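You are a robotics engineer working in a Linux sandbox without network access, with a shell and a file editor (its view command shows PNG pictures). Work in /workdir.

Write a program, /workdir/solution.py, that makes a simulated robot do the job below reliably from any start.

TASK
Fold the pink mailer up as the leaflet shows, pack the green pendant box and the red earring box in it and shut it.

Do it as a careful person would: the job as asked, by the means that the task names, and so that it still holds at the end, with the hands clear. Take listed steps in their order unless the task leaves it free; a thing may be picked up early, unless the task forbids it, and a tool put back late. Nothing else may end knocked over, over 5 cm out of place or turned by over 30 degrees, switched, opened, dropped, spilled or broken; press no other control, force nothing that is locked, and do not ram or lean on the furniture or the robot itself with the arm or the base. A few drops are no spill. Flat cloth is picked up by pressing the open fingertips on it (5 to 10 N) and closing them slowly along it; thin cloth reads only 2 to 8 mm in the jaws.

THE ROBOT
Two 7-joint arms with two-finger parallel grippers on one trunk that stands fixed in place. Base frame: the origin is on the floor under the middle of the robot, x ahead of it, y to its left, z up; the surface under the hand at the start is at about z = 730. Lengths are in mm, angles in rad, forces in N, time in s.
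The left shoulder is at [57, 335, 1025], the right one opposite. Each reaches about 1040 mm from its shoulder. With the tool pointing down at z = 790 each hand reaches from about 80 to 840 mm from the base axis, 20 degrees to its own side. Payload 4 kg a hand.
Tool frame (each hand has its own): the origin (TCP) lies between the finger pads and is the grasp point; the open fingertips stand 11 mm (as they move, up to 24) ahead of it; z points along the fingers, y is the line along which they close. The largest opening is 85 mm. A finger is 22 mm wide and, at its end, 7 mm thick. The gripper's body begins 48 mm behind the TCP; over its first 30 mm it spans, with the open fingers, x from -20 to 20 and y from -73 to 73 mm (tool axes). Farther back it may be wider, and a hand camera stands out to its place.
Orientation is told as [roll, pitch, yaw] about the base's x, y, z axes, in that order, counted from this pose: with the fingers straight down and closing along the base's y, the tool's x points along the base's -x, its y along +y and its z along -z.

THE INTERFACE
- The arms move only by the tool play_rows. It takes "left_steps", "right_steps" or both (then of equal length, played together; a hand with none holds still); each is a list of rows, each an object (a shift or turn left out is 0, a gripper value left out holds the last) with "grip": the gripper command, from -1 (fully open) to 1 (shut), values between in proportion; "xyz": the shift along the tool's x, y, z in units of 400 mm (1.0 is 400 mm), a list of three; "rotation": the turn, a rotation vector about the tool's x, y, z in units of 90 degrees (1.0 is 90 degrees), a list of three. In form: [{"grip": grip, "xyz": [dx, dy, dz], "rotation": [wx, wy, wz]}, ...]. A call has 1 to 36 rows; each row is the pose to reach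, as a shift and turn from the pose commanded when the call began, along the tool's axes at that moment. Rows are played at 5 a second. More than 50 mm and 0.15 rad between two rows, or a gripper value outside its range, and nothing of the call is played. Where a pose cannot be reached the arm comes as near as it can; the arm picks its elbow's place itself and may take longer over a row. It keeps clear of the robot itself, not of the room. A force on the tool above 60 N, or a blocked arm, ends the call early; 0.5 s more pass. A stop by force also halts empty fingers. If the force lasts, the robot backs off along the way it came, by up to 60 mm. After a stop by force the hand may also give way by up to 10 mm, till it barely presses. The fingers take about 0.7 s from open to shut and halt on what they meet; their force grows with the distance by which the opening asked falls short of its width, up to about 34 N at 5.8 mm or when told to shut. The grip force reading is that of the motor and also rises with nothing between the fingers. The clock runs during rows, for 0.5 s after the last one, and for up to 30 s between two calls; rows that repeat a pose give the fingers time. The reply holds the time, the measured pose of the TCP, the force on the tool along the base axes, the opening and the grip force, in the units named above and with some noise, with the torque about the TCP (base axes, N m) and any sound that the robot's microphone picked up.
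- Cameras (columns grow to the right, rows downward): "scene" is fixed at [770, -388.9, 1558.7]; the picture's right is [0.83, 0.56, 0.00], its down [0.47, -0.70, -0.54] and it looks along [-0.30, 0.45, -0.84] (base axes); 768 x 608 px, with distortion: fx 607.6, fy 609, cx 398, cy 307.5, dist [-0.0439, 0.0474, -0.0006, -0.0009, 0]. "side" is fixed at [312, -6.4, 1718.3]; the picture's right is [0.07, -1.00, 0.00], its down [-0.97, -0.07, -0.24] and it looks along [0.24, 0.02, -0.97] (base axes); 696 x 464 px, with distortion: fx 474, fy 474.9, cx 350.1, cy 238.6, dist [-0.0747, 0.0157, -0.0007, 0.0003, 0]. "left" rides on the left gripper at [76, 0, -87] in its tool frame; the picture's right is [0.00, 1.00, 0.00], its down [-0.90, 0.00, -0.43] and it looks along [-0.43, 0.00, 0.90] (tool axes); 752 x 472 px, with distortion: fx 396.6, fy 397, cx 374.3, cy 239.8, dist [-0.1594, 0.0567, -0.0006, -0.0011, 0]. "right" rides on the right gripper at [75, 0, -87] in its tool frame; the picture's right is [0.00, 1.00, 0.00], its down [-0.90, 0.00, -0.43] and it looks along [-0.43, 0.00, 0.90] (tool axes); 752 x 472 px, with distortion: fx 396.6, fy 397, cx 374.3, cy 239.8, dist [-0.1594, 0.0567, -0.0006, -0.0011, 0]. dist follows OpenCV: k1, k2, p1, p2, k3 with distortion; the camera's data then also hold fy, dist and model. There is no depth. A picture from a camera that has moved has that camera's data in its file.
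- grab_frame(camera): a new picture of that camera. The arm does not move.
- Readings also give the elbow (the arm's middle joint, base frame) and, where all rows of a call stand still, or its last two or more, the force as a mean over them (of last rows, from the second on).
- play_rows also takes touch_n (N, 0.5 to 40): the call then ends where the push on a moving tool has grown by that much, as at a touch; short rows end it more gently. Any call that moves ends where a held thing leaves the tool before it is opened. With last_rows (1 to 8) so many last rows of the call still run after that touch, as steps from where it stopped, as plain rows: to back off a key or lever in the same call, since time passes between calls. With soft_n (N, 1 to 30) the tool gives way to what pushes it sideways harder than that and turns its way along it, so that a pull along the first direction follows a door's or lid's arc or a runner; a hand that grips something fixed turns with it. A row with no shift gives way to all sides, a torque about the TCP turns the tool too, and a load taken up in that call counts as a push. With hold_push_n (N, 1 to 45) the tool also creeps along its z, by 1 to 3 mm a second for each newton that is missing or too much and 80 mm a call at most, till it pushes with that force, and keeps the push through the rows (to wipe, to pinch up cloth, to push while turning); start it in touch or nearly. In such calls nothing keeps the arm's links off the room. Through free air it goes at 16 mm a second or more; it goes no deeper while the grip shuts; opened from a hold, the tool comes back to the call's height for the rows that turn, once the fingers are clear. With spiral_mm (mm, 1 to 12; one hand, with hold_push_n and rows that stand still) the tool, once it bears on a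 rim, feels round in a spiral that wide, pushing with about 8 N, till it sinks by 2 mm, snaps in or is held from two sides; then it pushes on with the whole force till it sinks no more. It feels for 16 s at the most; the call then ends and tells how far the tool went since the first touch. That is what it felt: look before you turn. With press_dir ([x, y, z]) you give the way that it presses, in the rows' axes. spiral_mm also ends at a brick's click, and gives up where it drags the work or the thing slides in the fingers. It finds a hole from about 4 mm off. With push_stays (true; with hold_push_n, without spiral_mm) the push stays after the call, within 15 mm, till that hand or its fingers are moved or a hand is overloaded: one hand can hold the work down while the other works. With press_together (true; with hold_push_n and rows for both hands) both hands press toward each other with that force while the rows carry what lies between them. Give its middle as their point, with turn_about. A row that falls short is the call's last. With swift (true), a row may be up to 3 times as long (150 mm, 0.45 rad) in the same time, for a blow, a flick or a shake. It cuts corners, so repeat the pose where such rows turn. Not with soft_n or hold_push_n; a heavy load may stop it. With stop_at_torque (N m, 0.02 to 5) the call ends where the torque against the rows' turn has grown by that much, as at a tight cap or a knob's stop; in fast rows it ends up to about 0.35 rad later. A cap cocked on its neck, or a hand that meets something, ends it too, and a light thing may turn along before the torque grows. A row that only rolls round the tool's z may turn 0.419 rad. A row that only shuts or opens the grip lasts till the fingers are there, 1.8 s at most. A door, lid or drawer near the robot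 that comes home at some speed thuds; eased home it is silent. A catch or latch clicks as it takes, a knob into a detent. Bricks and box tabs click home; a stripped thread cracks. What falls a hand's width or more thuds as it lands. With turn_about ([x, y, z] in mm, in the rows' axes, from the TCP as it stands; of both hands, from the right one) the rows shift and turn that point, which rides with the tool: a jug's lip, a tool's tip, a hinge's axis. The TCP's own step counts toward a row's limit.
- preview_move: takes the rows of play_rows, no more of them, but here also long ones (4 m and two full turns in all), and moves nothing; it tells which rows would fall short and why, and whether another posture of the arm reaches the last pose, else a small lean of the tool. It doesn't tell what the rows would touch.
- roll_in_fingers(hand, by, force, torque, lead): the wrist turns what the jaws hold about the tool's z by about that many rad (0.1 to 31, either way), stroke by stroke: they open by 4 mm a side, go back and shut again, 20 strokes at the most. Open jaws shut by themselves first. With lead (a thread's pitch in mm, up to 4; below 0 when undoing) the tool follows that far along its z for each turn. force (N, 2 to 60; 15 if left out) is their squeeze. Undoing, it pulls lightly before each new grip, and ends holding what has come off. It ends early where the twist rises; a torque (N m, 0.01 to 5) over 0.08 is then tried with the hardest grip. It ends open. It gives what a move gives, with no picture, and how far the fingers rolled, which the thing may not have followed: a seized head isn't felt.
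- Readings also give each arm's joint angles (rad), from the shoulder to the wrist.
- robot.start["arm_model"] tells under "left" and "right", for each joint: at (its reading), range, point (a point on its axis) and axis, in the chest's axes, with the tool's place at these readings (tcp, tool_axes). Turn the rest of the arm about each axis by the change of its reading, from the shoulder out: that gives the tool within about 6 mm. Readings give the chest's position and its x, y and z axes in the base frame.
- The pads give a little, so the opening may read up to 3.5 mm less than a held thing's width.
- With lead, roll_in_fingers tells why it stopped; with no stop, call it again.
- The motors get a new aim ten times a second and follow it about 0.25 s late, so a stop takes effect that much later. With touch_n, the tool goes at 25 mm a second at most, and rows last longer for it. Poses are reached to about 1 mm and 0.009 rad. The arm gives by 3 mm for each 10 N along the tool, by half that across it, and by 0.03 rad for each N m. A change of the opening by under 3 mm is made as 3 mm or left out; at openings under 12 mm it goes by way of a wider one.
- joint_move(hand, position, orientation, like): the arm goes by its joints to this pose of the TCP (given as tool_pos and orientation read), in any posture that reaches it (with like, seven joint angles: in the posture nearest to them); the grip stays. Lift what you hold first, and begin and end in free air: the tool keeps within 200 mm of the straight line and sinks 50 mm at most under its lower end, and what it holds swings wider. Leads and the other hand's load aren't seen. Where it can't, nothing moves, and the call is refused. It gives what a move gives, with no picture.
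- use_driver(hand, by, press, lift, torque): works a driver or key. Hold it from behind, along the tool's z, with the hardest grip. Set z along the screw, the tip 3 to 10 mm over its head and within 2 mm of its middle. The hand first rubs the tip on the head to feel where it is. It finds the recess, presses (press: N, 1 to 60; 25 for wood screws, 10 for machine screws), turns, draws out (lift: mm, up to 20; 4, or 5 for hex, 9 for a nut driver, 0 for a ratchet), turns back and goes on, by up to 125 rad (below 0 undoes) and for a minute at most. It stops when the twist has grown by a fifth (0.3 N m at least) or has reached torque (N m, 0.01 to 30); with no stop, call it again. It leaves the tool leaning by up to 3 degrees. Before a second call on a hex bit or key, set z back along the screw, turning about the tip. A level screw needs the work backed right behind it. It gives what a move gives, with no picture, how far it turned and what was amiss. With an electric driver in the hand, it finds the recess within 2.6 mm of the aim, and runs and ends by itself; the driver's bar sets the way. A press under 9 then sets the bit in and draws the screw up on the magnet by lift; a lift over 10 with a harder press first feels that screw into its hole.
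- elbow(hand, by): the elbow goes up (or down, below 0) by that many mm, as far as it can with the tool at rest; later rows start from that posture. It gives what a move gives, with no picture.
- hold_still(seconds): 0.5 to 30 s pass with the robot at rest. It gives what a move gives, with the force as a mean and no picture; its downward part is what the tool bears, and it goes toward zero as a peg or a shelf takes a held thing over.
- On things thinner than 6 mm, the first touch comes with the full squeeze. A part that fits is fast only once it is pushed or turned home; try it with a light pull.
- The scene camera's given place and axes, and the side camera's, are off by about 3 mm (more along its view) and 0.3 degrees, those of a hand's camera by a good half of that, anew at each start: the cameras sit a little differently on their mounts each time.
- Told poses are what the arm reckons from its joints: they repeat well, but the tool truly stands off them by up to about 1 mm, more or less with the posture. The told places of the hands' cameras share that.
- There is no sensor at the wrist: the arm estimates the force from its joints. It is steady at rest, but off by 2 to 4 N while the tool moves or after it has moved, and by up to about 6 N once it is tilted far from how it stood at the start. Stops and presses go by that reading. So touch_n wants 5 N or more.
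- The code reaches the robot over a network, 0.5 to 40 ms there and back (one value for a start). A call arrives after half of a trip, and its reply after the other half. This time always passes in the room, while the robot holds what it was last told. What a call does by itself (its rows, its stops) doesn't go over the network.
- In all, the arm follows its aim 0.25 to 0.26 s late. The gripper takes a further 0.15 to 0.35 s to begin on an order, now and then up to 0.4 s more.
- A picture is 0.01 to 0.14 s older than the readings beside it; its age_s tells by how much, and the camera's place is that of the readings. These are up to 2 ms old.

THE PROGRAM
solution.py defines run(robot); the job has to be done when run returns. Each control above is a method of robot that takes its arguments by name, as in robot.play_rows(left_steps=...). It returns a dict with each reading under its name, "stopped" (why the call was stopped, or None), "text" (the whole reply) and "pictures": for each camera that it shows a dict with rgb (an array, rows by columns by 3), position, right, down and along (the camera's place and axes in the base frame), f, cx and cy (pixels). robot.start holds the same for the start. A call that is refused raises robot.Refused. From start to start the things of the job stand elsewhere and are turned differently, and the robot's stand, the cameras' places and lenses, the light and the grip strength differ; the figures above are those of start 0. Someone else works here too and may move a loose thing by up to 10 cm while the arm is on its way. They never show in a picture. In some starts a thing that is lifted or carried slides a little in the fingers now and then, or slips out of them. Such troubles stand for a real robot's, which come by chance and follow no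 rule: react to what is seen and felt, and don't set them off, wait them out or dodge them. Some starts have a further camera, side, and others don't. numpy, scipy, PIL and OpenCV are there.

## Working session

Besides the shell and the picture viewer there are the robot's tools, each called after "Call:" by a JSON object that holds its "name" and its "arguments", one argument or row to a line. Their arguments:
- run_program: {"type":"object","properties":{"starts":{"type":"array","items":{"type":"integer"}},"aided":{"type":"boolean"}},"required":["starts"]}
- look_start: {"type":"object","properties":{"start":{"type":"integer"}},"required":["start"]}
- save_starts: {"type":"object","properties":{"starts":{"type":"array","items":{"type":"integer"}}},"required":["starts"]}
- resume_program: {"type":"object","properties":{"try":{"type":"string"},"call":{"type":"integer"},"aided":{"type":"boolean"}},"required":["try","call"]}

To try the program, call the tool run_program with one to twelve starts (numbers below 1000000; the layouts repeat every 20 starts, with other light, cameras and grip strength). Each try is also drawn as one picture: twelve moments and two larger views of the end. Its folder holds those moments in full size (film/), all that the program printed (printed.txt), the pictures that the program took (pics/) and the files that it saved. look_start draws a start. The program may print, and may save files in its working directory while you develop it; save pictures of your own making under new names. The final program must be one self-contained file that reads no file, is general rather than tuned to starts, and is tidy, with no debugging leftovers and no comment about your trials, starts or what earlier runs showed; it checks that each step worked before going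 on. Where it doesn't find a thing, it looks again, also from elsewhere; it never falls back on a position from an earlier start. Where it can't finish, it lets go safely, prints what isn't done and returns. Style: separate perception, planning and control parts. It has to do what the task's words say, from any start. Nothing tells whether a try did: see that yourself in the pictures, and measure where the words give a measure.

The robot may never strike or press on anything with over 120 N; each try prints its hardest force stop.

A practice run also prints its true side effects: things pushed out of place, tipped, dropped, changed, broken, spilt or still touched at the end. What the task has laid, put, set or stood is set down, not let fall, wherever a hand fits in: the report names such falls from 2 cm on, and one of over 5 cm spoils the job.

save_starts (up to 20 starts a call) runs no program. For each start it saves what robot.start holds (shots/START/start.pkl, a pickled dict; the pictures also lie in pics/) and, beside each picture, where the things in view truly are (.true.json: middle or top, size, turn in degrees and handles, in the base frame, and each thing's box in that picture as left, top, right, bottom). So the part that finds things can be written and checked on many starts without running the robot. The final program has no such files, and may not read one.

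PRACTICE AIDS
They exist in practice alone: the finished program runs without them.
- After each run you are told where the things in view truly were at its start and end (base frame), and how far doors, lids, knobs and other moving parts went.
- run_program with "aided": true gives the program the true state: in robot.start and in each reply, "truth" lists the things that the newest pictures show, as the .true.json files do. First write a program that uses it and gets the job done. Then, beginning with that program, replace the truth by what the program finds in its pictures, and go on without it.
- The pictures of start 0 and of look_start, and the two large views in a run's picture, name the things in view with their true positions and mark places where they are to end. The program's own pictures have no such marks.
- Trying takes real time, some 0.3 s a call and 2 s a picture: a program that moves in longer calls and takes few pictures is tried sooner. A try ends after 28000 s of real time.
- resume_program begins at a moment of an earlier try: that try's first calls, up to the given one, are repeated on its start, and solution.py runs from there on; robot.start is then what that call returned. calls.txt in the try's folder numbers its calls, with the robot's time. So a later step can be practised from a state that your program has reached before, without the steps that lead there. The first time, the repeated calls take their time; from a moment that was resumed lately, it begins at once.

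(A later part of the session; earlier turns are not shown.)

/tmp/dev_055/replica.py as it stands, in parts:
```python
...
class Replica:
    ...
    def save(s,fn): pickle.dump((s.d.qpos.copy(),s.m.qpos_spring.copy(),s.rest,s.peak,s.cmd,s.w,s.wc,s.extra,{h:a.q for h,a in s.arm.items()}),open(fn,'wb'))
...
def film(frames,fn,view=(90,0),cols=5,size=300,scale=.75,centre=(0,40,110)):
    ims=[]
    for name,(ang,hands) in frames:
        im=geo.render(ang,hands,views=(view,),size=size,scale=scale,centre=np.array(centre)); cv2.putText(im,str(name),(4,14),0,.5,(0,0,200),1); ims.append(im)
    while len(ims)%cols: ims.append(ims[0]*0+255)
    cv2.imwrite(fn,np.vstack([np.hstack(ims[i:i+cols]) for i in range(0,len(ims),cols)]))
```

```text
truly, parts that move: pink mailer left outer wall turns from 90 (shut) to 0 (open) degrees: -0 at the start, -0.2 to 90.4 on the way, 89.6 at the end; pink mailer left wall top turns from 90 (shut) to 0 (open) degrees: 0 at the start, -4.7 to 96.3 on the way, 92.5 at the end; pink mailer left back ear turns from 90 (shut) to 0 (open) degrees: 0 at the start, -24.8 to 155.3 on the way, 89.5 at the end; pink mailer left front ear turns from 90 (shut) to 0 (open) degrees: -0 at the start, -35.6 to 154.7 on the way, 89.5 at the end; pink mailer left inner wall turns from 90 (shut) to 0 (open) degrees: 0 at the start, 0 to 110.4 on the way, 86.9 at the end; pink mailer back wall turns from 90 (shut) to 0 (open) degrees: -0 at the start, -0 to 147 on the way, 91.2 at the end; pink mailer front wall turns from 90 (shut) to 0 (open) degrees: 0 at the start, 0 to 150.6 on the way, 89.2 at the end; pink mailer left lid wing turns from 90 (shut) to 0 (open) degrees: 0 at the start, 0 to 159.9 on the way, 93.3 at the end
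The mailer is folded, packed and shut.

start 285: the program ran to its end; ended at 747 s after 368 calls; force stops 0; side effects: none; picture: runs/072_start285/film.png
truly, at the start (base frame, mm): pink mailer middle [342.0, 219.0, 731.0], turned -117.0 degrees; green pendant box middle [581.0, -44.0, 740.0], turned -64.0 degrees; pink mailer inside top [345.0, 217.0, 733.0], turned -117.0 degrees; red earring box middle [498.0, -37.0, 741.0], turned -88.0 degrees; folded teal t-shirt middle [415.0, -201.0, 760.0], turned -89.0 degrees; pink mailer right lid wing middle [451.0, 56.0, 731.0], turned to 0.0 degrees (shut 90.0, open 0.0); folded teal t-shirt middle [423.0, -198.0, 740.0], turned -91.0 degrees; pink mailer right back ear middle [371.0, 88.0, 731.0], turned to 0.0 degrees (shut 90.0, open 0.0); pink mailer left inner wall middle [427.0, 386.0, 731.0], turned to 0.0 degrees (shut 90.0, open 0.0); pink mailer left wall top middle [411.0, 354.0, 731.0], turned to 0.0 degrees (shut 90.0, open 0.0); pink mailer left back ear middle [465.0, 273.0, 731.0], turned to 0.0 degrees (shut 90.0, open 0.0); pink mailer tuck flap middle [567.0, 105.0, 731.0], turned to -0.0 degrees (shut 90.0, open 0.0); pink mailer lid middle [495.0, 141.0, 731.0], turned to -0.0 degrees (shut 90.0, open 0.0); blue t-shirt middle [537.0, 602.0, 757.0], its own corners (two of the hem, then the upper outer ends) [[586.0, 657.0, 769.0], [588.0, 506.0, 736.0], [442.0, 587.0, 735.0], [569.0, 676.0, 761.0]], the middle of its top edge [583.0, 668.0, 736.0], 25% lying open; pink mailer left outer wall middle [394.0, 322.0, 731.0], turned to -0.0 degrees (shut 90.0, open 0.0); pink mailer left lid wing middle [538.0, 227.0, 731.0], turned to 0.0 degrees (shut 90.0, open 0.0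)
truly, at the end (base frame, mm): pink mailer middle [410.0, 171.0, 731.0], turned -89.0 degrees; green pendant box middle [412.0, 205.0, 743.0], turned -89.0 degrees; pink mailer inside top [414.0, 171.0, 733.0], turned -89.0 degrees; red earring box middle [413.0, 134.0, 744.0], turned 1.0 degrees; pink mailer right wall top middle [411.0, 91.0, 796.0], turned to 92.8 degrees (shut 90.0, open 0.0); pink mailer left wall top middle [409.0, 251.0, 796.0], turned to 92.7 degrees (shut 90.0, open 0.0); pink mailer right outer wall middle [411.0, 87.0, 764.0], turned to 89.6 degrees (shut 90.0, open 0.0); pink mailer right front ear middle [380.0, 91.0, 763.0], turned to 89.5 degrees (shut 90.0, open 0.0); pink mailer right lid wing middle [412.0, 100.0, 770.0], turned to 92.0 degrees (shut 90.0, open 0.0); pink mailer right inner wall middle [411.0, 95.0, 764.0], turned to 86.5 degrees (shut 90.0, open 0.0); pink mailer right back ear middle [440.0, 91.0, 762.0], turned to 89.5 degrees (shut 90.0, open 0.0); pink mailer left front ear middle [379.0, 251.0, 763.0], turned to 89.5 degrees (shut 90.0, open 0.0); pink mailer left outer wall middle [409.0, 254.0, 764.0], turned to 89.6 degrees (shut 90.0, open 0.0); pink mailer left inner wall middle [409.0, 247.0, 764.0], turned to 86.7 degrees (shut 90.0, open 0.0); pink mailer left lid wing middle [411.0, 242.0, 770.0], turned to 92.7 degrees (shut 90.0, open 0.0); pink mailer left back ear middle [439.0, 251.0, 762.0], turned to 89.5 degrees (shut 90.0, open 0.0)
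truly, parts that move: pink mailer right lid wing turns from 90 (shut) to 0 (open) degrees: 0 at the start, -0.4 to 157.6 on the way, 92 at the end; pink mailer right back ear turns from 90 (shut) to 0 (open) degrees: 0 at the start, -27.1 to 159 on the way, 89.5 at the end; pink mailer left inner wall turns from 90 (shut) to 0 (open) degrees: 0 at the start, -0.1 to 109.3 on the way, 86.7 at the end; pink mailer left wall top turns from 90 (shut) to 0 (open) degrees: 0 at the start, -5.8 to 96.2 on the way, 92.7 at the end; pink mailer left back ear turns from 90 (shut) to 0 (open) degrees: 0 at the start, -27.1 to 153.9 on the way, 89.5 at the end; pink mailer tuck flap turns from 90 (shut) to 0 (open) degrees: -0 at the start, -0 to 127.1 on the way, 88.3 at the end; pink mailer lid turns from 90 (shut) to 0 (open) degrees: -0 at the start, -4.6 to 91.4 on the way, 91.3 at the end; pink mailer left outer wall turns from 90 (shut) to 0 (open) degrees: -0 at the start, -0 to 90.4 on the way, 89.6 at the end
The mailer is folded, packed and shut.
```

```bash
cd /workdir; for d in runs/072_start*; do echo "== $d"; cat $d/printed.txt; done; ls runs/072_start272 runs/072_start272/film; python3 - <<'E'
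from PIL import Image
im=Image.open('/workdir/runs/072_start272/film.png'); print(im.size)
E
```

```text
== runs/072_start272
The mailer is folded, packed and shut.
== runs/072_start273
The mailer is folded, packed and shut.
== runs/072_start274
The mailer is folded, packed and shut.
== runs/072_start275
The mailer is folded, packed and shut.
== runs/072_start276
The mailer is folded, packed and shut.
== runs/072_start277
The mailer is folded, packed and shut.
== runs/072_start278
The mailer is folded, packed and shut.
== runs/072_start279
The mailer is folded, packed and shut.
== runs/072_start280
The mailer is folded, packed and shut.
== runs/072_start281
The mailer is folded, packed and shut.
== runs/072_start282
The mailer is folded, packed and shut.
== runs/072_start285
The mailer is folded, packed and shut.
runs/072_start272:
calls.txt
film
film.png
pics
printed.txt
solution.py

runs/072_start272/film:
00_0s.png
01_28s.png
02_56s.png
03_83s.png
04_115s.png
05_154s.png
06_210s.png
07_269s.png
08_337s.png
09_424s.png
10_560s.png
11_696s.png
(1280, 1000)
```

View /workdir/runs/072_start281/film.png

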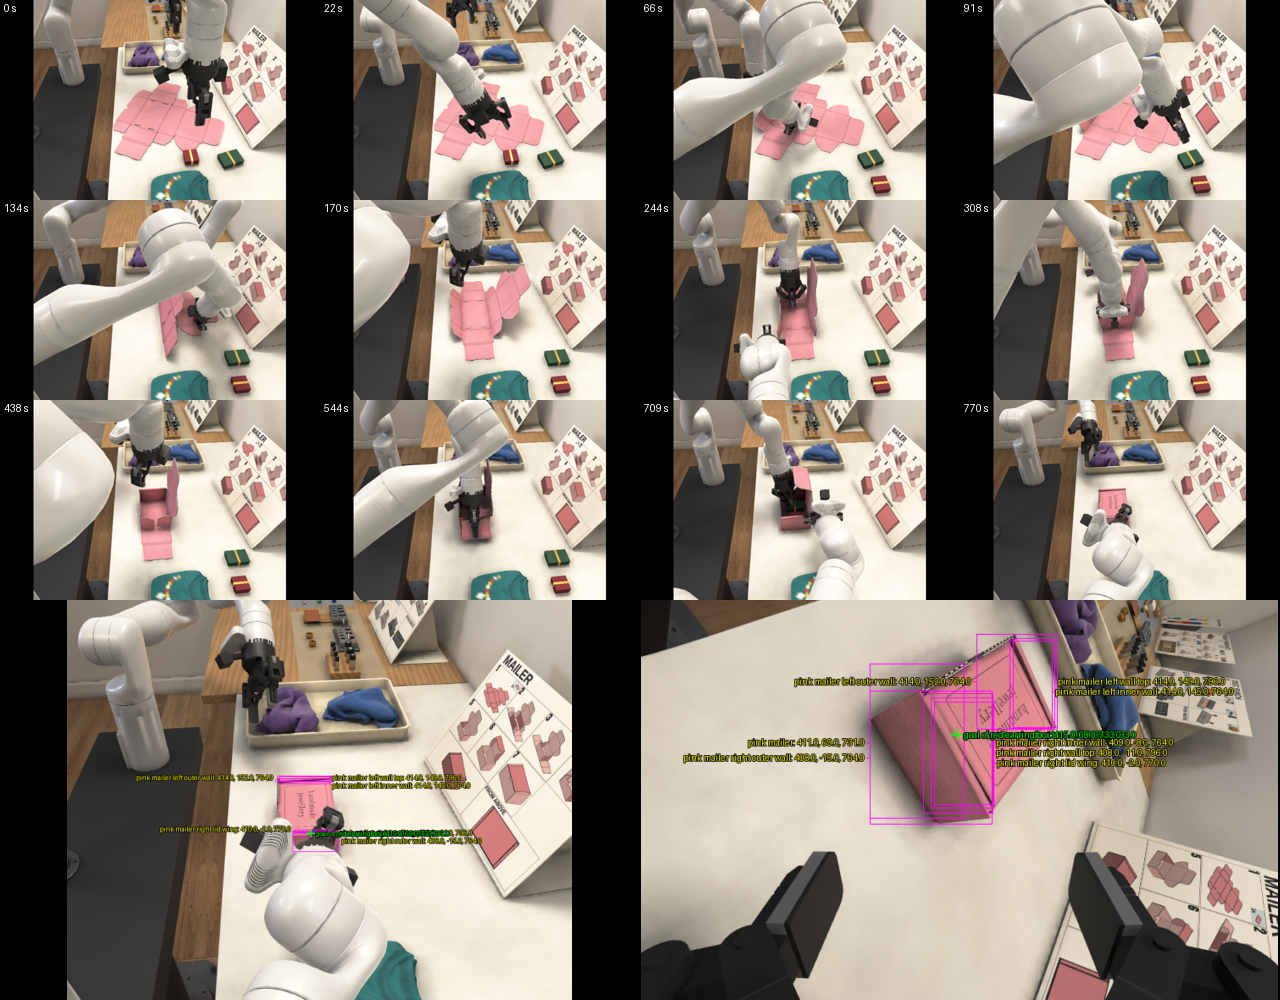

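```bash
cd /workdir; python3 - <<'E'
from PIL import Image, ImageDraw
import glob
ds=sorted(glob.glob('runs/072_start*'))
W,H=480,300
sheet=Image.new('RGB',(W*3,H*4))
for i,d in enumerate(ds):
    im=Image.open(d+'/film.png').crop((640,600,1280,1000)).resize((W,H))
    ImageDraw.Draw(im).text((4,4),d[-3:],fill=(255,255,0))
    sheet.paste(im,((i%3)*W,(i//3)*H))
sheet.save('/tmp/ends072.png')
E
ls runs/072_start281/pics | tail -5; for d in runs/072_start*; do echo $d $(grep -ci "left the tool\|leaves the tool\|slip" $d/calls.txt); done; sed -n 1,12p runs/072_start281/calls.txt
```

```text
426_right.png
446_left.json
446_left.png
447_right.json
447_right.png
runs/072_start272 0
runs/072_start273 0
runs/072_start274 0
runs/072_start275 0
runs/072_start276 0
runs/072_start277 0
runs/072_start278 0
runs/072_start279 0
runs/072_start280 0
runs/072_start281 0
runs/072_start282 0
runs/072_start285 0
1 3.6 s play_rows
2 5.9 s play_rows
3 5.9 s grab_frame
4 6.0 s grab_frame
5 9.5 s play_rows
6 9.5 s grab_frame
7 9.6 s grab_frame
8 11.3 s play_rows
9 15.5 s joint_move
10 16.6 s play_rows
11 19.1 s play_rows
12 22.2 s play_rows
```

View /tmp/ends072.png

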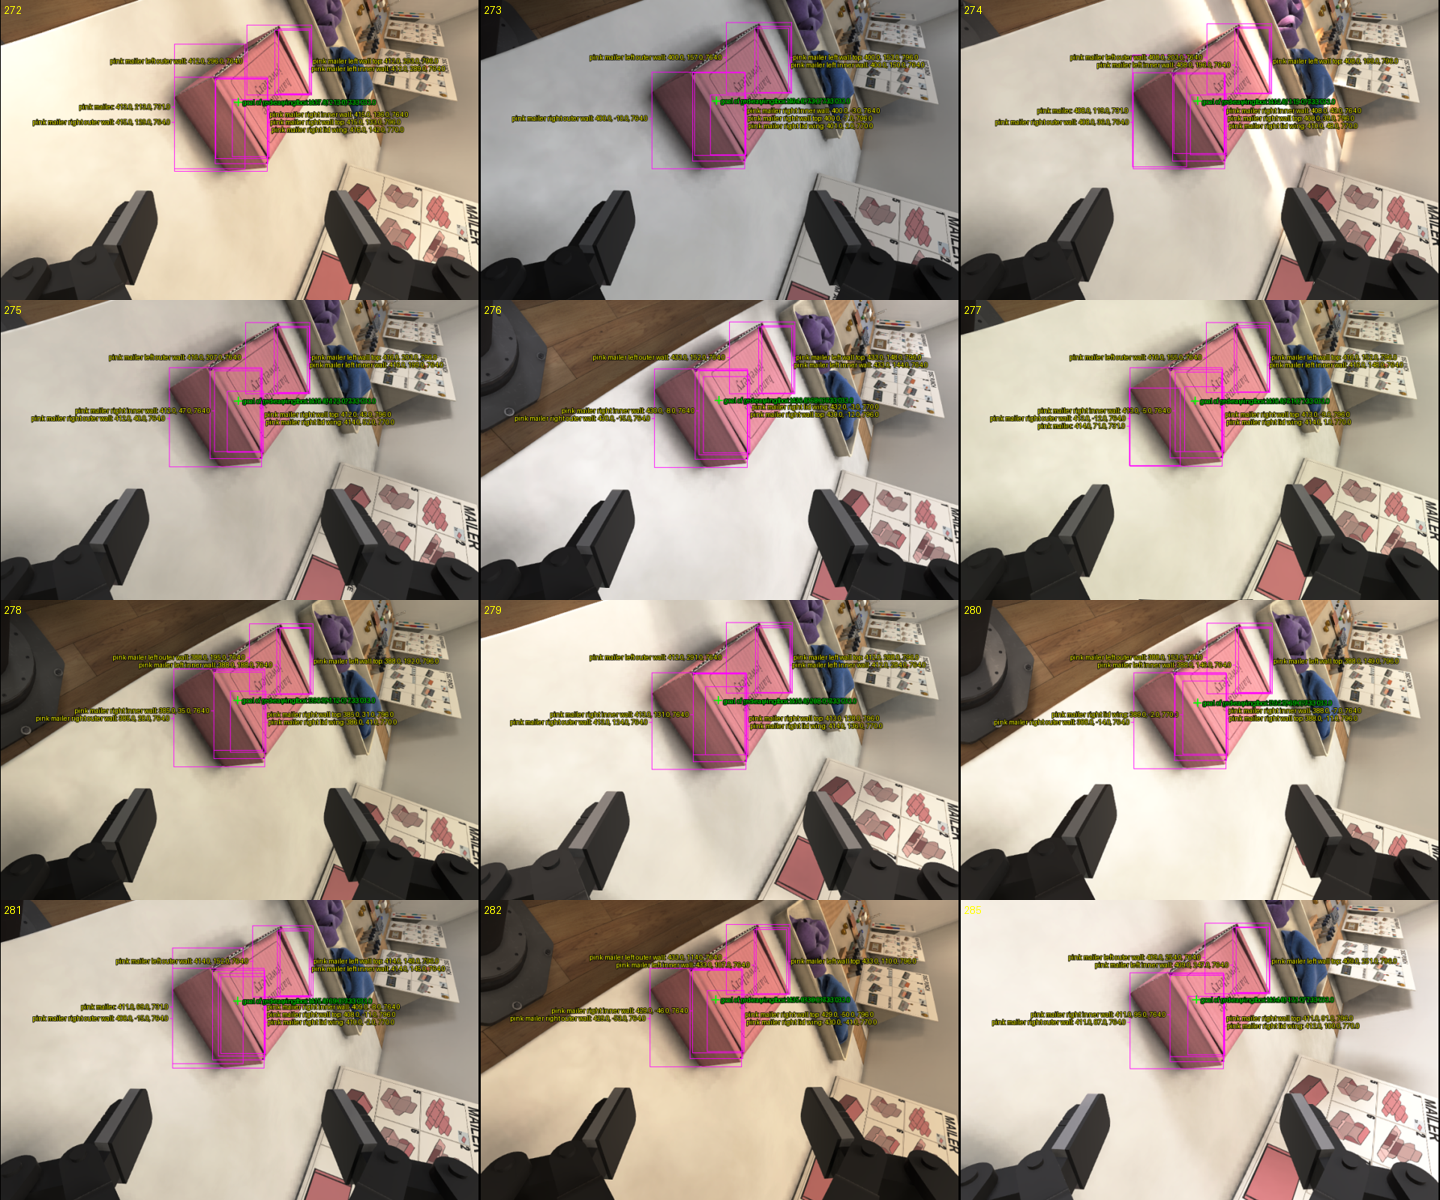

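Call:
{"name": "run_program", "arguments": {
  "starts": [283,284,286,287,288,289,290,291,303,305,316,323]
}}

```text
start 283: the program ran to its end; ended at 790 s after 407 calls; force stops 0; side effects: none; picture: runs/073_start283/film.png
truly, at the start (base frame, mm): pink mailer middle [339.0, 101.0, 731.0], turned -75.0 degrees; green pendant box middle [572.0, -133.0, 740.0], turned -82.0 degrees; pink mailer inside top [342.0, 102.0, 733.0], turned -75.0 degrees; red earring box middle [485.0, -147.0, 741.0], turned -80.0 degrees; folded teal t-shirt middle [415.0, -302.0, 760.0], turned -89.0 degrees; folded teal t-shirt middle [423.0, -298.0, 740.0], turned -91.0 degrees; pink mailer left lid wing middle [479.0, 239.0, 731.0], turned to 0.0 degrees (shut 90.0, open 0.0); pink mailer left back ear middle [394.0, 224.0, 731.0], turned to 0.0 degrees (shut 90.0, open 0.0); pink mailer lid middle [504.0, 146.0, 731.0], turned to -0.0 degrees (shut 90.0, open 0.0); pink mailer tuck flap middle [582.0, 167.0, 731.0], turned to -0.0 degrees (shut 90.0, open 0.0); pink mailer back wall middle [422.0, 124.0, 731.0], turned to -0.0 degrees (shut 90.0, open 0.0); pink mailer right inner wall middle [387.0, -79.0, 731.0], turned to 0.0 degrees (shut 90.0, open 0.0); pink mailer left outer wall middle [308.0, 213.0, 731.0], turned to -0.0 degrees (shut 90.0, open 0.0); pink mailer left wall top middle [299.0, 248.0, 731.0], turned to 0.0 degrees (shut 90.0, open 0.0); pink mailer left inner wall middle [290.0, 282.0, 731.0], turned to 0.0 degrees (shut 90.0, open 0.0); pink mailer right lid wing middle [529.0, 53.0, 731.0], turned to 0.0 degrees (shut 90.0, open 0.0)
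truly, at the end (base frame, mm): pink mailer middle [400.0, 70.0, 731.0], turned -92.0 degrees; green pendant box middle [403.0, 106.0, 743.0], turned -93.0 degrees; pink mailer inside top [404.0, 70.0, 733.0], turned -92.0 degrees; red earring box middle [399.0, 34.0, 744.0], turned -92.0 degrees; pink mailer right wall top middle [397.0, -10.0, 796.0], turned to 93.0 degrees (shut 90.0, open 0.0); pink mailer left wall top middle [402.0, 150.0, 796.0], turned to 92.8 degrees (shut 90.0, open 0.0); pink mailer right outer wall middle [397.0, -14.0, 764.0], turned to 89.6 degrees (shut 90.0, open 0.0); pink mailer right inner wall middle [397.0, -7.0, 764.0], turned to 86.4 degrees (shut 90.0, open 0.0); pink mailer right lid wing middle [399.0, -1.0, 770.0], turned to 93.3 degrees (shut 90.0, open 0.0); pink mailer right back ear middle [427.0, -11.0, 762.0], turned to 89.5 degrees (shut 90.0, open 0.0); pink mailer right front ear middle [367.0, -9.0, 763.0], turned to 89.5 degrees (shut 90.0, open 0.0); pink mailer left front ear middle [372.0, 151.0, 763.0], turned to 89.5 degrees (shut 90.0, open 0.0); pink mailer left outer wall middle [402.0, 153.0, 764.0], turned to 89.6 degrees (shut 90.0, open 0.0); pink mailer left inner wall middle [402.0, 146.0, 764.0], turned to 86.5 degrees (shut 90.0, open 0.0); pink mailer left lid wing middle [403.0, 141.0, 770.0], turned to 92.0 degrees (shut 90.0, open 0.0); pink mailer left back ear middle [432.0, 149.0, 762.0], turned to 89.5 degrees (shut 90.0, open 0.0)
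truly, parts that move: pink mailer left lid wing turns from 90 (shut) to 0 (open) degrees: 0 at the start, 0 to 157.6 on the way, 92 at the end; pink mailer left back ear turns from 90 (shut) to 0 (open) degrees: 0 at the start, -26.4 to 151.2 on the way, 89.5 at the end; pink mailer lid turns from 90 (shut) to 0 (open) degrees: -0 at the start, -4.8 to 91.4 on the way, 91.3 at the end; pink mailer tuck flap turns from 90 (shut) to 0 (open) degrees: -0 at the start, -0 to 128.4 on the way, 88.3 at the end; pink mailer back wall turns from 90 (shut) to 0 (open) degrees: -0 at the start, -0 to 147.5 on the way, 91.2 at the end; pink mailer right inner wall turns from 90 (shut) to 0 (open) degrees: 0 at the start, 0 to 109.2 on the way, 86.4 at the end; pink mailer left outer wall turns from 90 (shut) to 0 (open) degrees: -0 at the start, -0.1 to 90.4 on the way, 89.6 at the end; pink mailer left wall top turns from 90 (shut) to 0 (open) degrees: 0 at the start, -4.6 to 99.4 on the way, 92.8 at the end
The mailer is folded, packed and shut.

start 284: the program ran to its end; ended at 717 s after 349 calls; force stops 0; side effects: none; picture: runs/073_start284/film.png
truly, at the start (base frame, mm): pink mailer middle [383.0, 232.0, 731.0], turned -106.0 degrees; green pendant box middle [606.0, 4.0, 740.0], turned -99.0 degrees; pink mailer inside top [387.0, 231.0, 733.0], turned -106.0 degrees; red earring box middle [485.0, -1.0, 741.0], turned -95.0 degrees; pink mailer left inner wall middle [434.0, 412.0, 731.0], turned to 0.0 degrees (shut 90.0, open 0.0); yellow duster middle [370.0, -438.0, 742.0], its own corners [[471.0, -392.0, 739.0], [443.0, -459.0, 737.0], [286.0, -507.0, 731.0], [272.0, -371.0, 731.0]], 40% lying open; pink flannel middle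 [609.0, -423.0, 749.0], its own corners [[602.0, -442.0, 731.0], [640.0, -512.0, 731.0], [664.0, -470.0, 749.0], [532.0, -362.0, 731.0]], 23% lying open; pink mailer left wall top middle [424.0, 378.0, 731.0], turned to 0.0 degrees (shut 90.0, open 0.0); pink mailer left back ear middle [493.0, 309.0, 731.0], turned to 0.0 degrees (shut 90.0, open 0.0); pink mailer left outer wall middle [415.0, 344.0, 731.0], turned to -0.0 degrees (shut 90.0, open 0.0); pink mailer left lid wing middle [574.0, 278.0, 731.0], turned to 0.0 degrees (shut 90.0, open 0.0); pink mailer left front ear middle [330.0, 355.0, 731.0], turned to -0.0 degrees (shut 90.0, open 0.0); blue t-shirt middle [587.0, 652.0, 757.0], its own corners (two of the hem, then the upper outer ends) [[636.0, 707.0, 769.0], [638.0, 556.0, 736.0], [492.0, 637.0, 735.0], [619.0, 726.0, 761.0]], the middle of its top edge [633.0, 718.0, 736.0], 25% lying open; shirt tray middle [490.0, 644.0, 750.0], turned -90.0 degrees; pink mailer back wall middle [467.0, 208.0, 731.0], turned to -0.0 degrees (shut 90.0, open 0.0); purple t-shirt middle [396.0, 635.0, 754.0], its own corners (two of the hem, then the upper outer ends) [[352.0, 657.0, 735.0], [384.0, 653.0, 736.0], [334.0, 666.0, 737.0], [426.0, 582.0, 735.0]], the middle of its top edge [403.0, 704.0, 736.0], 28% lying open
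truly, at the end (base frame, mm): pink mailer middle [417.0, 232.0, 731.0], turned -90.0 degrees; green pendant box middle [418.0, 268.0, 743.0], turned -90.0 degrees; pink mailer inside top [421.0, 232.0, 733.0], turned -90.0 degrees; red earring box middle [418.0, 199.0, 744.0], turned -90.0 degrees; pink mailer right wall top middle [418.0, 152.0, 796.0], turned to 93.1 degrees (shut 90.0, open 0.0); pink mailer right outer wall middle [418.0, 148.0, 764.0], turned to 89.6 degrees (shut 90.0, open 0.0); pink mailer left wall top middle [417.0, 312.0, 796.0], turned to 93.0 degrees (shut 90.0, open 0.0); pink mailer right front ear middle [387.0, 152.0, 763.0], turned to 89.5 degrees (shut 90.0, open 0.0); pink mailer right lid wing middle [419.0, 161.0, 770.0], turned to 91.4 degrees (shut 90.0, open 0.0); pink mailer right inner wall middle [418.0, 156.0, 764.0], turned to 86.3 degrees (shut 90.0, open 0.0); pink mailer right back ear middle [447.0, 152.0, 762.0], turned to 89.5 degrees (shut 90.0, open 0.0); pink mailer left front ear middle [387.0, 312.0, 763.0], turned to 89.5 degrees (shut 90.0, open 0.0); pink mailer left outer wall middle [417.0, 316.0, 764.0], turned to 89.6 degrees (shut 90.0, open 0.0); pink mailer left inner wall middle [417.0, 308.0, 764.0], turned to 86.4 degrees (shut 90.0, open 0.0); pink mailer left lid wing middle [418.0, 302.0, 770.0], turned to 93.8 degrees (shut 90.0, open 0.0); pink mailer left back ear middle [447.0, 312.0, 762.0], turned to 89.5 degrees (shut 90.0, open 0.0)
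truly, parts that move: pink mailer left inner wall turns from 90 (shut) to 0 (open) degrees: 0 at the start, 0 to 109.1 on the way, 86.4 at the end; pink mailer left wall top turns from 90 (shut) to 0 (open) degrees: 0 at the start, -5.6 to 100.2 on the way, 93 at the end; pink mailer left back ear turns from 90 (shut) to 0 (open) degrees: 0 at the start, -27.8 to 153 on the way, 89.5 at the end; pink mailer left outer wall turns from 90 (shut) to 0 (open) degrees: -0 at the start, -0 to 90.4 on the way, 89.6 at the end; pink mailer left lid wing turns from 90 (shut) to 0 (open) degrees: 0 at the start, 0 to 160.9 on the way, 93.8 at the end; pink mailer left front ear turns from 90 (shut) to 0 (open) degrees: -0 at the start, -43.1 to 159.3 on the way, 89.5 at the end; pink mailer back wall turns from 90 (shut) to 0 (open) degrees: -0 at the start, -0 to 148.3 on the way, 91.2 at the end; pink mailer right outer wall turns from 90 (shut) to 0 (open) degrees: -0 at the start, -0.1 to 90.4 on the way, 89.6 at the end
The mailer is folded, packed and shut.

start 286: the program ran to its end; ended at 748 s after 376 calls; force stops 0; side effects: none; picture: runs/073_start286/film.png
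truly, at the start (base frame, mm): pink mailer middle [354.0, -13.0, 731.0], turned -100.0 degrees; green pendant box middle [598.0, -216.0, 740.0], turned -80.0 degrees; pink mailer inside top [358.0, -14.0, 733.0], turned -100.0 degrees; red earring box middle [469.0, -209.0, 741.0], turned -90.0 degrees; pink mailer left lid wing middle [540.0, 51.0, 731.0], turned to 0.0 degrees (shut 90.0, open 0.0); pink mailer left back ear middle [456.0, 74.0, 731.0], turned to 0.0 degrees (shut 90.0, open 0.0); folded teal t-shirt middle [415.0, -351.0, 760.0], turned -89.0 degrees; pink mailer left wall top middle [381.0, 136.0, 731.0], turned to 0.0 degrees (shut 90.0, open 0.0); folded teal t-shirt middle [423.0, -348.0, 740.0], turned -91.0 degrees; pink mailer left inner wall middle [387.0, 171.0, 731.0], turned to 0.0 degrees (shut 90.0, open 0.0); pink mailer left outer wall middle [374.0, 101.0, 731.0], turned to -0.0 degrees (shut 90.0, open 0.0); pink mailer lid middle [523.0, -43.0, 731.0], turned to -0.0 degrees (shut 90.0, open 0.0); pink mailer back wall middle [439.0, -28.0, 731.0], turned to -0.0 degrees (shut 90.0, open 0.0); mailer leaflet middle [767.0, -15.0, 863.0], turned -88.0 degrees; pink mailer tuck flap middle [602.0, -58.0, 731.0], turned to -0.0 degrees (shut 90.0, open 0.0); pink mailer right lid wing middle [506.0, -138.0, 731.0], turned to 0.0 degrees (shut 90.0, open 0.0)
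truly, at the end (base frame, mm): pink mailer middle [416.0, 25.0, 731.0], turned -92.0 degrees; green pendant box middle [419.0, 60.0, 743.0], turned -92.0 degrees; pink mailer inside top [420.0, 25.0, 733.0], turned -92.0 degrees; red earring box middle [418.0, -12.0, 744.0], turned -1.0 degrees; pink mailer right wall top middle [414.0, -55.0, 796.0], turned to 93.0 degrees (shut 90.0, open 0.0); pink mailer right outer wall middle [414.0, -58.0, 764.0], turned to 89.6 degrees (shut 90.0, open 0.0); pink mailer left wall top middle [419.0, 105.0, 796.0], turned to 92.8 degrees (shut 90.0, open 0.0); pink mailer right lid wing middle [415.0, -46.0, 770.0], turned to 91.5 degrees (shut 90.0, open 0.0); pink mailer right inner wall middle [414.0, -51.0, 764.0], turned to 86.3 degrees (shut 90.0, open 0.0); pink mailer right front ear middle [383.0, -54.0, 763.0], turned to 89.5 degrees (shut 90.0, open 0.0); pink mailer right back ear middle [443.0, -56.0, 762.0], turned to 89.5 degrees (shut 90.0, open 0.0); pink mailer left front ear middle [388.0, 106.0, 763.0], turned to 89.5 degrees (shut 90.0, open 0.0); pink mailer left outer wall middle [419.0, 109.0, 764.0], turned to 89.6 degrees (shut 90.0, open 0.0); pink mailer left inner wall middle [419.0, 102.0, 764.0], turned to 86.6 degrees (shut 90.0, open 0.0); pink mailer left lid wing middle [420.0, 96.0, 770.0], turned to 92.3 degrees (shut 90.0, open 0.0); folded teal t-shirt middle [415.0, -351.0, 760.0], turned -89.0 degrees
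truly, parts that move: pink mailer left lid wing turns from 90 (shut) to 0 (open) degrees: 0 at the start, 0 to 158.2 on the way, 92.3 at the end; pink mailer left back ear turns from 90 (shut) to 0 (open) degrees: 0 at the start, -27.7 to 151.5 on the way, 89.5 at the end; pink mailer left wall top turns from 90 (shut) to 0 (open) degrees: 0 at the start, -5.7 to 98.6 on the way, 92.8 at the end; pink mailer left inner wall turns from 90 (shut) to 0 (open) degrees: 0 at the start, -0.1 to 109 on the way, 86.6 at the end; pink mailer left outer wall turns from 90 (shut) to 0 (open) degrees: -0 at the start, -0.2 to 90.4 on the way, 89.6 at the end; pink mailer lid turns from 90 (shut) to 0 (open) degrees: -0 at the start, -4.7 to 91.4 on the way, 91.4 at the end; pink mailer back wall turns from 90 (shut) to 0 (open) degrees: -0 at the start, -0 to 148 on the way, 91.1 at the end; pink mailer tuck flap turns from 90 (shut) to 0 (open) degrees: -0 at the start, -0 to 125.4 on the way, 88.2 at the end
The mailer is folded, packed and shut.

start 287: the program ran to its end; ended at 729 s after 357 calls; force stops 0; side effects: none; picture: runs/073_start287/film.png
truly, at the start (base frame, mm): pink mailer middle [438.0, 137.0, 731.0], turned -69.0 degrees; green pendant box middle [657.0, -91.0, 740.0], turned -118.0 degrees; pink mailer inside top [442.0, 138.0, 733.0], turned -69.0 degrees; red earring box middle [570.0, -110.0, 741.0], turned -89.0 degrees; folded teal t-shirt middle [515.0, -252.0, 760.0], turned -89.0 degrees; folded teal t-shirt middle [523.0, -248.0, 740.0], turned -91.0 degrees; pink mailer left lid wing middle [563.0, 288.0, 731.0], turned to 0.0 degrees (shut 90.0, open 0.0); pink mailer left back ear middle [480.0, 264.0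, 731.0], turned to 0.0 degrees (shut 90.0, open 0.0); pink mailer right inner wall middle [505.0, -38.0, 731.0], turned to 0.0 degrees (shut 90.0, open 0.0); pink mailer lid middle [598.0, 198.0, 731.0], turned to -0.0 degrees (shut 90.0, open 0.0); pink mailer back wall middle [519.0, 168.0, 731.0], turned to -0.0 degrees (shut 90.0, open 0.0); pink mailer left outer wall middle [396.0, 245.0, 731.0], turned to -0.0 degrees (shut 90.0, open 0.0); pink mailer left wall top middle [383.0, 278.0, 731.0], turned to 0.0 degrees (shut 90.0, open 0.0); pink mailer left inner wall middle [371.0, 311.0, 731.0], turned to 0.0 degrees (shut 90.0, open 0.0); pink mailer right wall top middle [493.0, -5.0, 731.0], turned to 0.0 degrees (shut 90.0, open 0.0); pink mailer tuck flap middle [674.0, 228.0, 731.0], turned to -0.0 degrees (shut 90.0, open 0.0)
truly, at the end (base frame, mm): pink mailer middle [395.0, 108.0, 731.0], turned -91.0 degrees; green pendant box middle [397.0, 146.0, 743.0], turned -90.0 degrees; pink mailer inside top [399.0, 107.0, 733.0], turned -91.0 degrees; red earring box middle [397.0, 74.0, 744.0], turned 0.0 degrees; pink mailer right wall top middle [394.0, 27.0, 796.0], turned to 92.9 degrees (shut 90.0, open 0.0); pink mailer right outer wall middle [394.0, 24.0, 764.0], turned to 89.6 degrees (shut 90.0, open 0.0); pink mailer left wall top middle [397.0, 188.0, 796.0], turned to 92.6 degrees (shut 90.0, open 0.0); pink mailer right inner wall middle [394.0, 31.0, 764.0], turned to 86.5 degrees (shut 90.0, open 0.0); pink mailer right lid wing middle [395.0, 37.0, 770.0], turned to 93.1 degrees (shut 90.0, open 0.0); pink mailer right front ear middle [363.0, 28.0, 763.0], turned to 89.5 degrees (shut 90.0, open 0.0); pink mailer right back ear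 middle [423.0, 27.0, 762.0], turned to 89.5 degrees (shut 90.0, open 0.0); pink mailer left front ear middle [366.0, 188.0, 763.0], turned to 89.5 degrees (shut 90.0, open 0.0); pink mailer left outer wall middle [397.0, 191.0, 764.0], turned to 89.6 degrees (shut 90.0, open 0.0); pink mailer left inner wall middle [396.0, 184.0, 764.0], turned to 86.8 degrees (shut 90.0, open 0.0); pink mailer left lid wing middle [398.0, 178.0, 770.0], turned to 93.3 degrees (shut 90.0, open 0.0); pink mailer left back ear middle [426.0, 187.0, 762.0], turned to 89.5 degrees (shut 90.0, open 0.0)
truly, parts that move: pink mailer left lid wing turns from 90 (shut) to 0 (open) degrees: 0 at the start, 0 to 160 on the way, 93.3 at the end; pink mailer left back ear turns from 90 (shut) to 0 (open) degrees: 0 at the start, -28.1 to 150.8 on the way, 89.5 at the end; pink mailer right inner wall turns from 90 (shut) to 0 (open) degrees: 0 at the start, 0 to 110.8 on the way, 86.5 at the end; pink mailer lid turns from 90 (shut) to 0 (open) degrees: -0 at the start, -4.2 to 91.4 on the way, 91.4 at the end; pink mailer back wall turns from 90 (shut) to 0 (open) degrees: -0 at the start, -0.1 to 148.5 on the way, 91.2 at the end; pink mailer left outer wall turns from 90 (shut) to 0 (open) degrees: -0 at the start, -0.1 to 90.4 on the way, 89.6 at the end; pink mailer left wall top turns from 90 (shut) to 0 (open) degrees: 0 at the start, -4.7 to 98.4 on the way, 92.6 at the end; pink mailer left inner wall turns from 90 (shut) to 0 (open) degrees: 0 at the start, 0 to 109.4 on the way, 86.8 at the end
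The mailer is folded, packed and shut.

start 288: the program ran to its end; ended at 680 s after 327 calls; force stops 0; side effects: none; picture: runs/073_start288/film.png
truly, at the start (base frame, mm): pink mailer middle [495.0, 283.0, 731.0], turned -97.0 degrees; green pendant box middle [681.0, -1.0, 740.0], turned -87.0 degrees; pink mailer inside top [499.0, 283.0, 733.0], turned -97.0 degrees; red earring box middle [580.0, 17.0, 741.0], turned -99.0 degrees; pink mailer left inner wall middle [517.0, 469.0, 731.0], turned to 0.0 degrees (shut 90.0, open 0.0); pink mailer left wall top middle [513.0, 434.0, 731.0], turned to 0.0 degrees (shut 90.0, open 0.0); yellow duster middle [420.0, -438.0, 742.0], its own corners [[521.0, -392.0, 739.0], [493.0, -459.0, 737.0], [336.0, -507.0, 731.0], [322.0, -371.0, 731.0]], 40% lying open; pink mailer left outer wall middle [509.0, 398.0, 731.0], turned to -0.0 degrees (shut 90.0, open 0.0); pink mailer left back ear middle [592.0, 376.0, 731.0], turned to 0.0 degrees (shut 90.0, open 0.0); pink mailer left front ear middle [423.0, 397.0, 731.0], turned to -0.0 degrees (shut 90.0, open 0.0); purple t-shirt middle [446.0, 635.0, 754.0], its own corners (two of the hem, then the upper outer ends) [[402.0, 657.0, 735.0], [434.0, 653.0, 736.0], [384.0, 666.0, 737.0], [476.0, 582.0, 735.0]], the middle of its top edge [453.0, 704.0, 736.0], 28% lying open; pink flannel middle [659.0, -423.0, 749.0], its own corners [[652.0, -442.0, 731.0], [690.0, -512.0, 731.0], [714.0, -470.0, 749.0], [582.0, -362.0, 731.0]], 23% lying open; shirt tray middle [540.0, 644.0, 750.0], turned -90.0 degrees; pink mailer left lid wing middle [676.0, 358.0, 731.0], turned to 0.0 degrees (shut 90.0, open 0.0); blue t-shirt middle [637.0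, 652.0, 757.0], its own corners (two of the hem, then the upper outer ends) [[686.0, 707.0, 769.0], [688.0, 556.0, 736.0], [542.0, 637.0, 735.0], [669.0, 726.0, 761.0]], the middle of its top edge [683.0, 718.0, 736.0], 25% lying open; pink mailer back wall middle [581.0, 273.0, 731.0], turned to -0.0 degrees (shut 90.0, open 0.0)
truly, at the end (base frame, mm): pink mailer middle [423.0, 217.0, 731.0], turned -91.0 degrees; green pendant box middle [425.0, 252.0, 743.0], turned -91.0 degrees; pink mailer inside top [427.0, 217.0, 733.0], turned -91.0 degrees; red earring box middle [426.0, 181.0, 744.0], turned -1.0 degrees; pink mailer right wall top middle [422.0, 137.0, 796.0], turned to 92.9 degrees (shut 90.0, open 0.0); pink mailer right outer wall middle [422.0, 134.0, 764.0], turned to 89.6 degrees (shut 90.0, open 0.0); pink mailer left wall top middle [424.0, 297.0, 796.0], turned to 92.5 degrees (shut 90.0, open 0.0); pink mailer right inner wall middle [422.0, 141.0, 764.0], turned to 86.4 degrees (shut 90.0, open 0.0); pink mailer right lid wing middle [423.0, 146.0, 770.0], turned to 92.6 degrees (shut 90.0, open 0.0); pink mailer right front ear middle [391.0, 137.0, 763.0], turned to 89.5 degrees (shut 90.0, open 0.0); pink mailer right back ear middle [451.0, 136.0, 762.0], turned to 89.5 degrees (shut 90.0, open 0.0); pink mailer left front ear middle [394.0, 298.0, 763.0], turned to 89.5 degrees (shut 90.0, open 0.0); pink mailer left outer wall middle [424.0, 301.0, 764.0], turned to 89.6 degrees (shut 90.0, open 0.0); pink mailer left inner wall middle [424.0, 293.0, 764.0], turned to 86.9 degrees (shut 90.0, open 0.0); pink mailer left lid wing middle [425.0, 288.0, 770.0], turned to 91.9 degrees (shut 90.0, open 0.0); pink mailer left back ear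 middle [454.0, 297.0, 762.0], turned to 89.5 degrees (shut 90.0, open 0.0)
truly, parts that move: pink mailer left inner wall turns from 90 (shut) to 0 (open) degrees: 0 at the start, 0 to 109.9 on the way, 86.9 at the end; pink mailer left wall top turns from 90 (shut) to 0 (open) degrees: 0 at the start, -5.2 to 96 on the way, 92.5 at the end; pink mailer left outer wall turns from 90 (shut) to 0 (open) degrees: -0 at the start, -0 to 90.4 on the way, 89.6 at the end; pink mailer left back ear turns from 90 (shut) to 0 (open) degrees: 0 at the start, -27.8 to 152.2 on the way, 89.5 at the end; pink mailer left front ear turns from 90 (shut) to 0 (open) degrees: -0 at the start, -36.7 to 158.6 on the way, 89.5 at the end; pink mailer left lid wing turns from 90 (shut) to 0 (open) degrees: 0 at the start, 0 to 157.7 on the way, 91.9 at the end; pink mailer back wall turns from 90 (shut) to 0 (open) degrees: -0 at the start, -0 to 148.3 on the way, 91.2 at the end; pink mailer right wall top turns from 90 (shut) to 0 (open) degrees: 0 at the start, -5.6 to 99.2 on the way, 92.9 at the end
The mailer is folded, packed and shut.

start 289: the program ran to its end; ended at 710 s after 355 calls; force stops 0; side effects: none; picture: runs/073_start289/film.png
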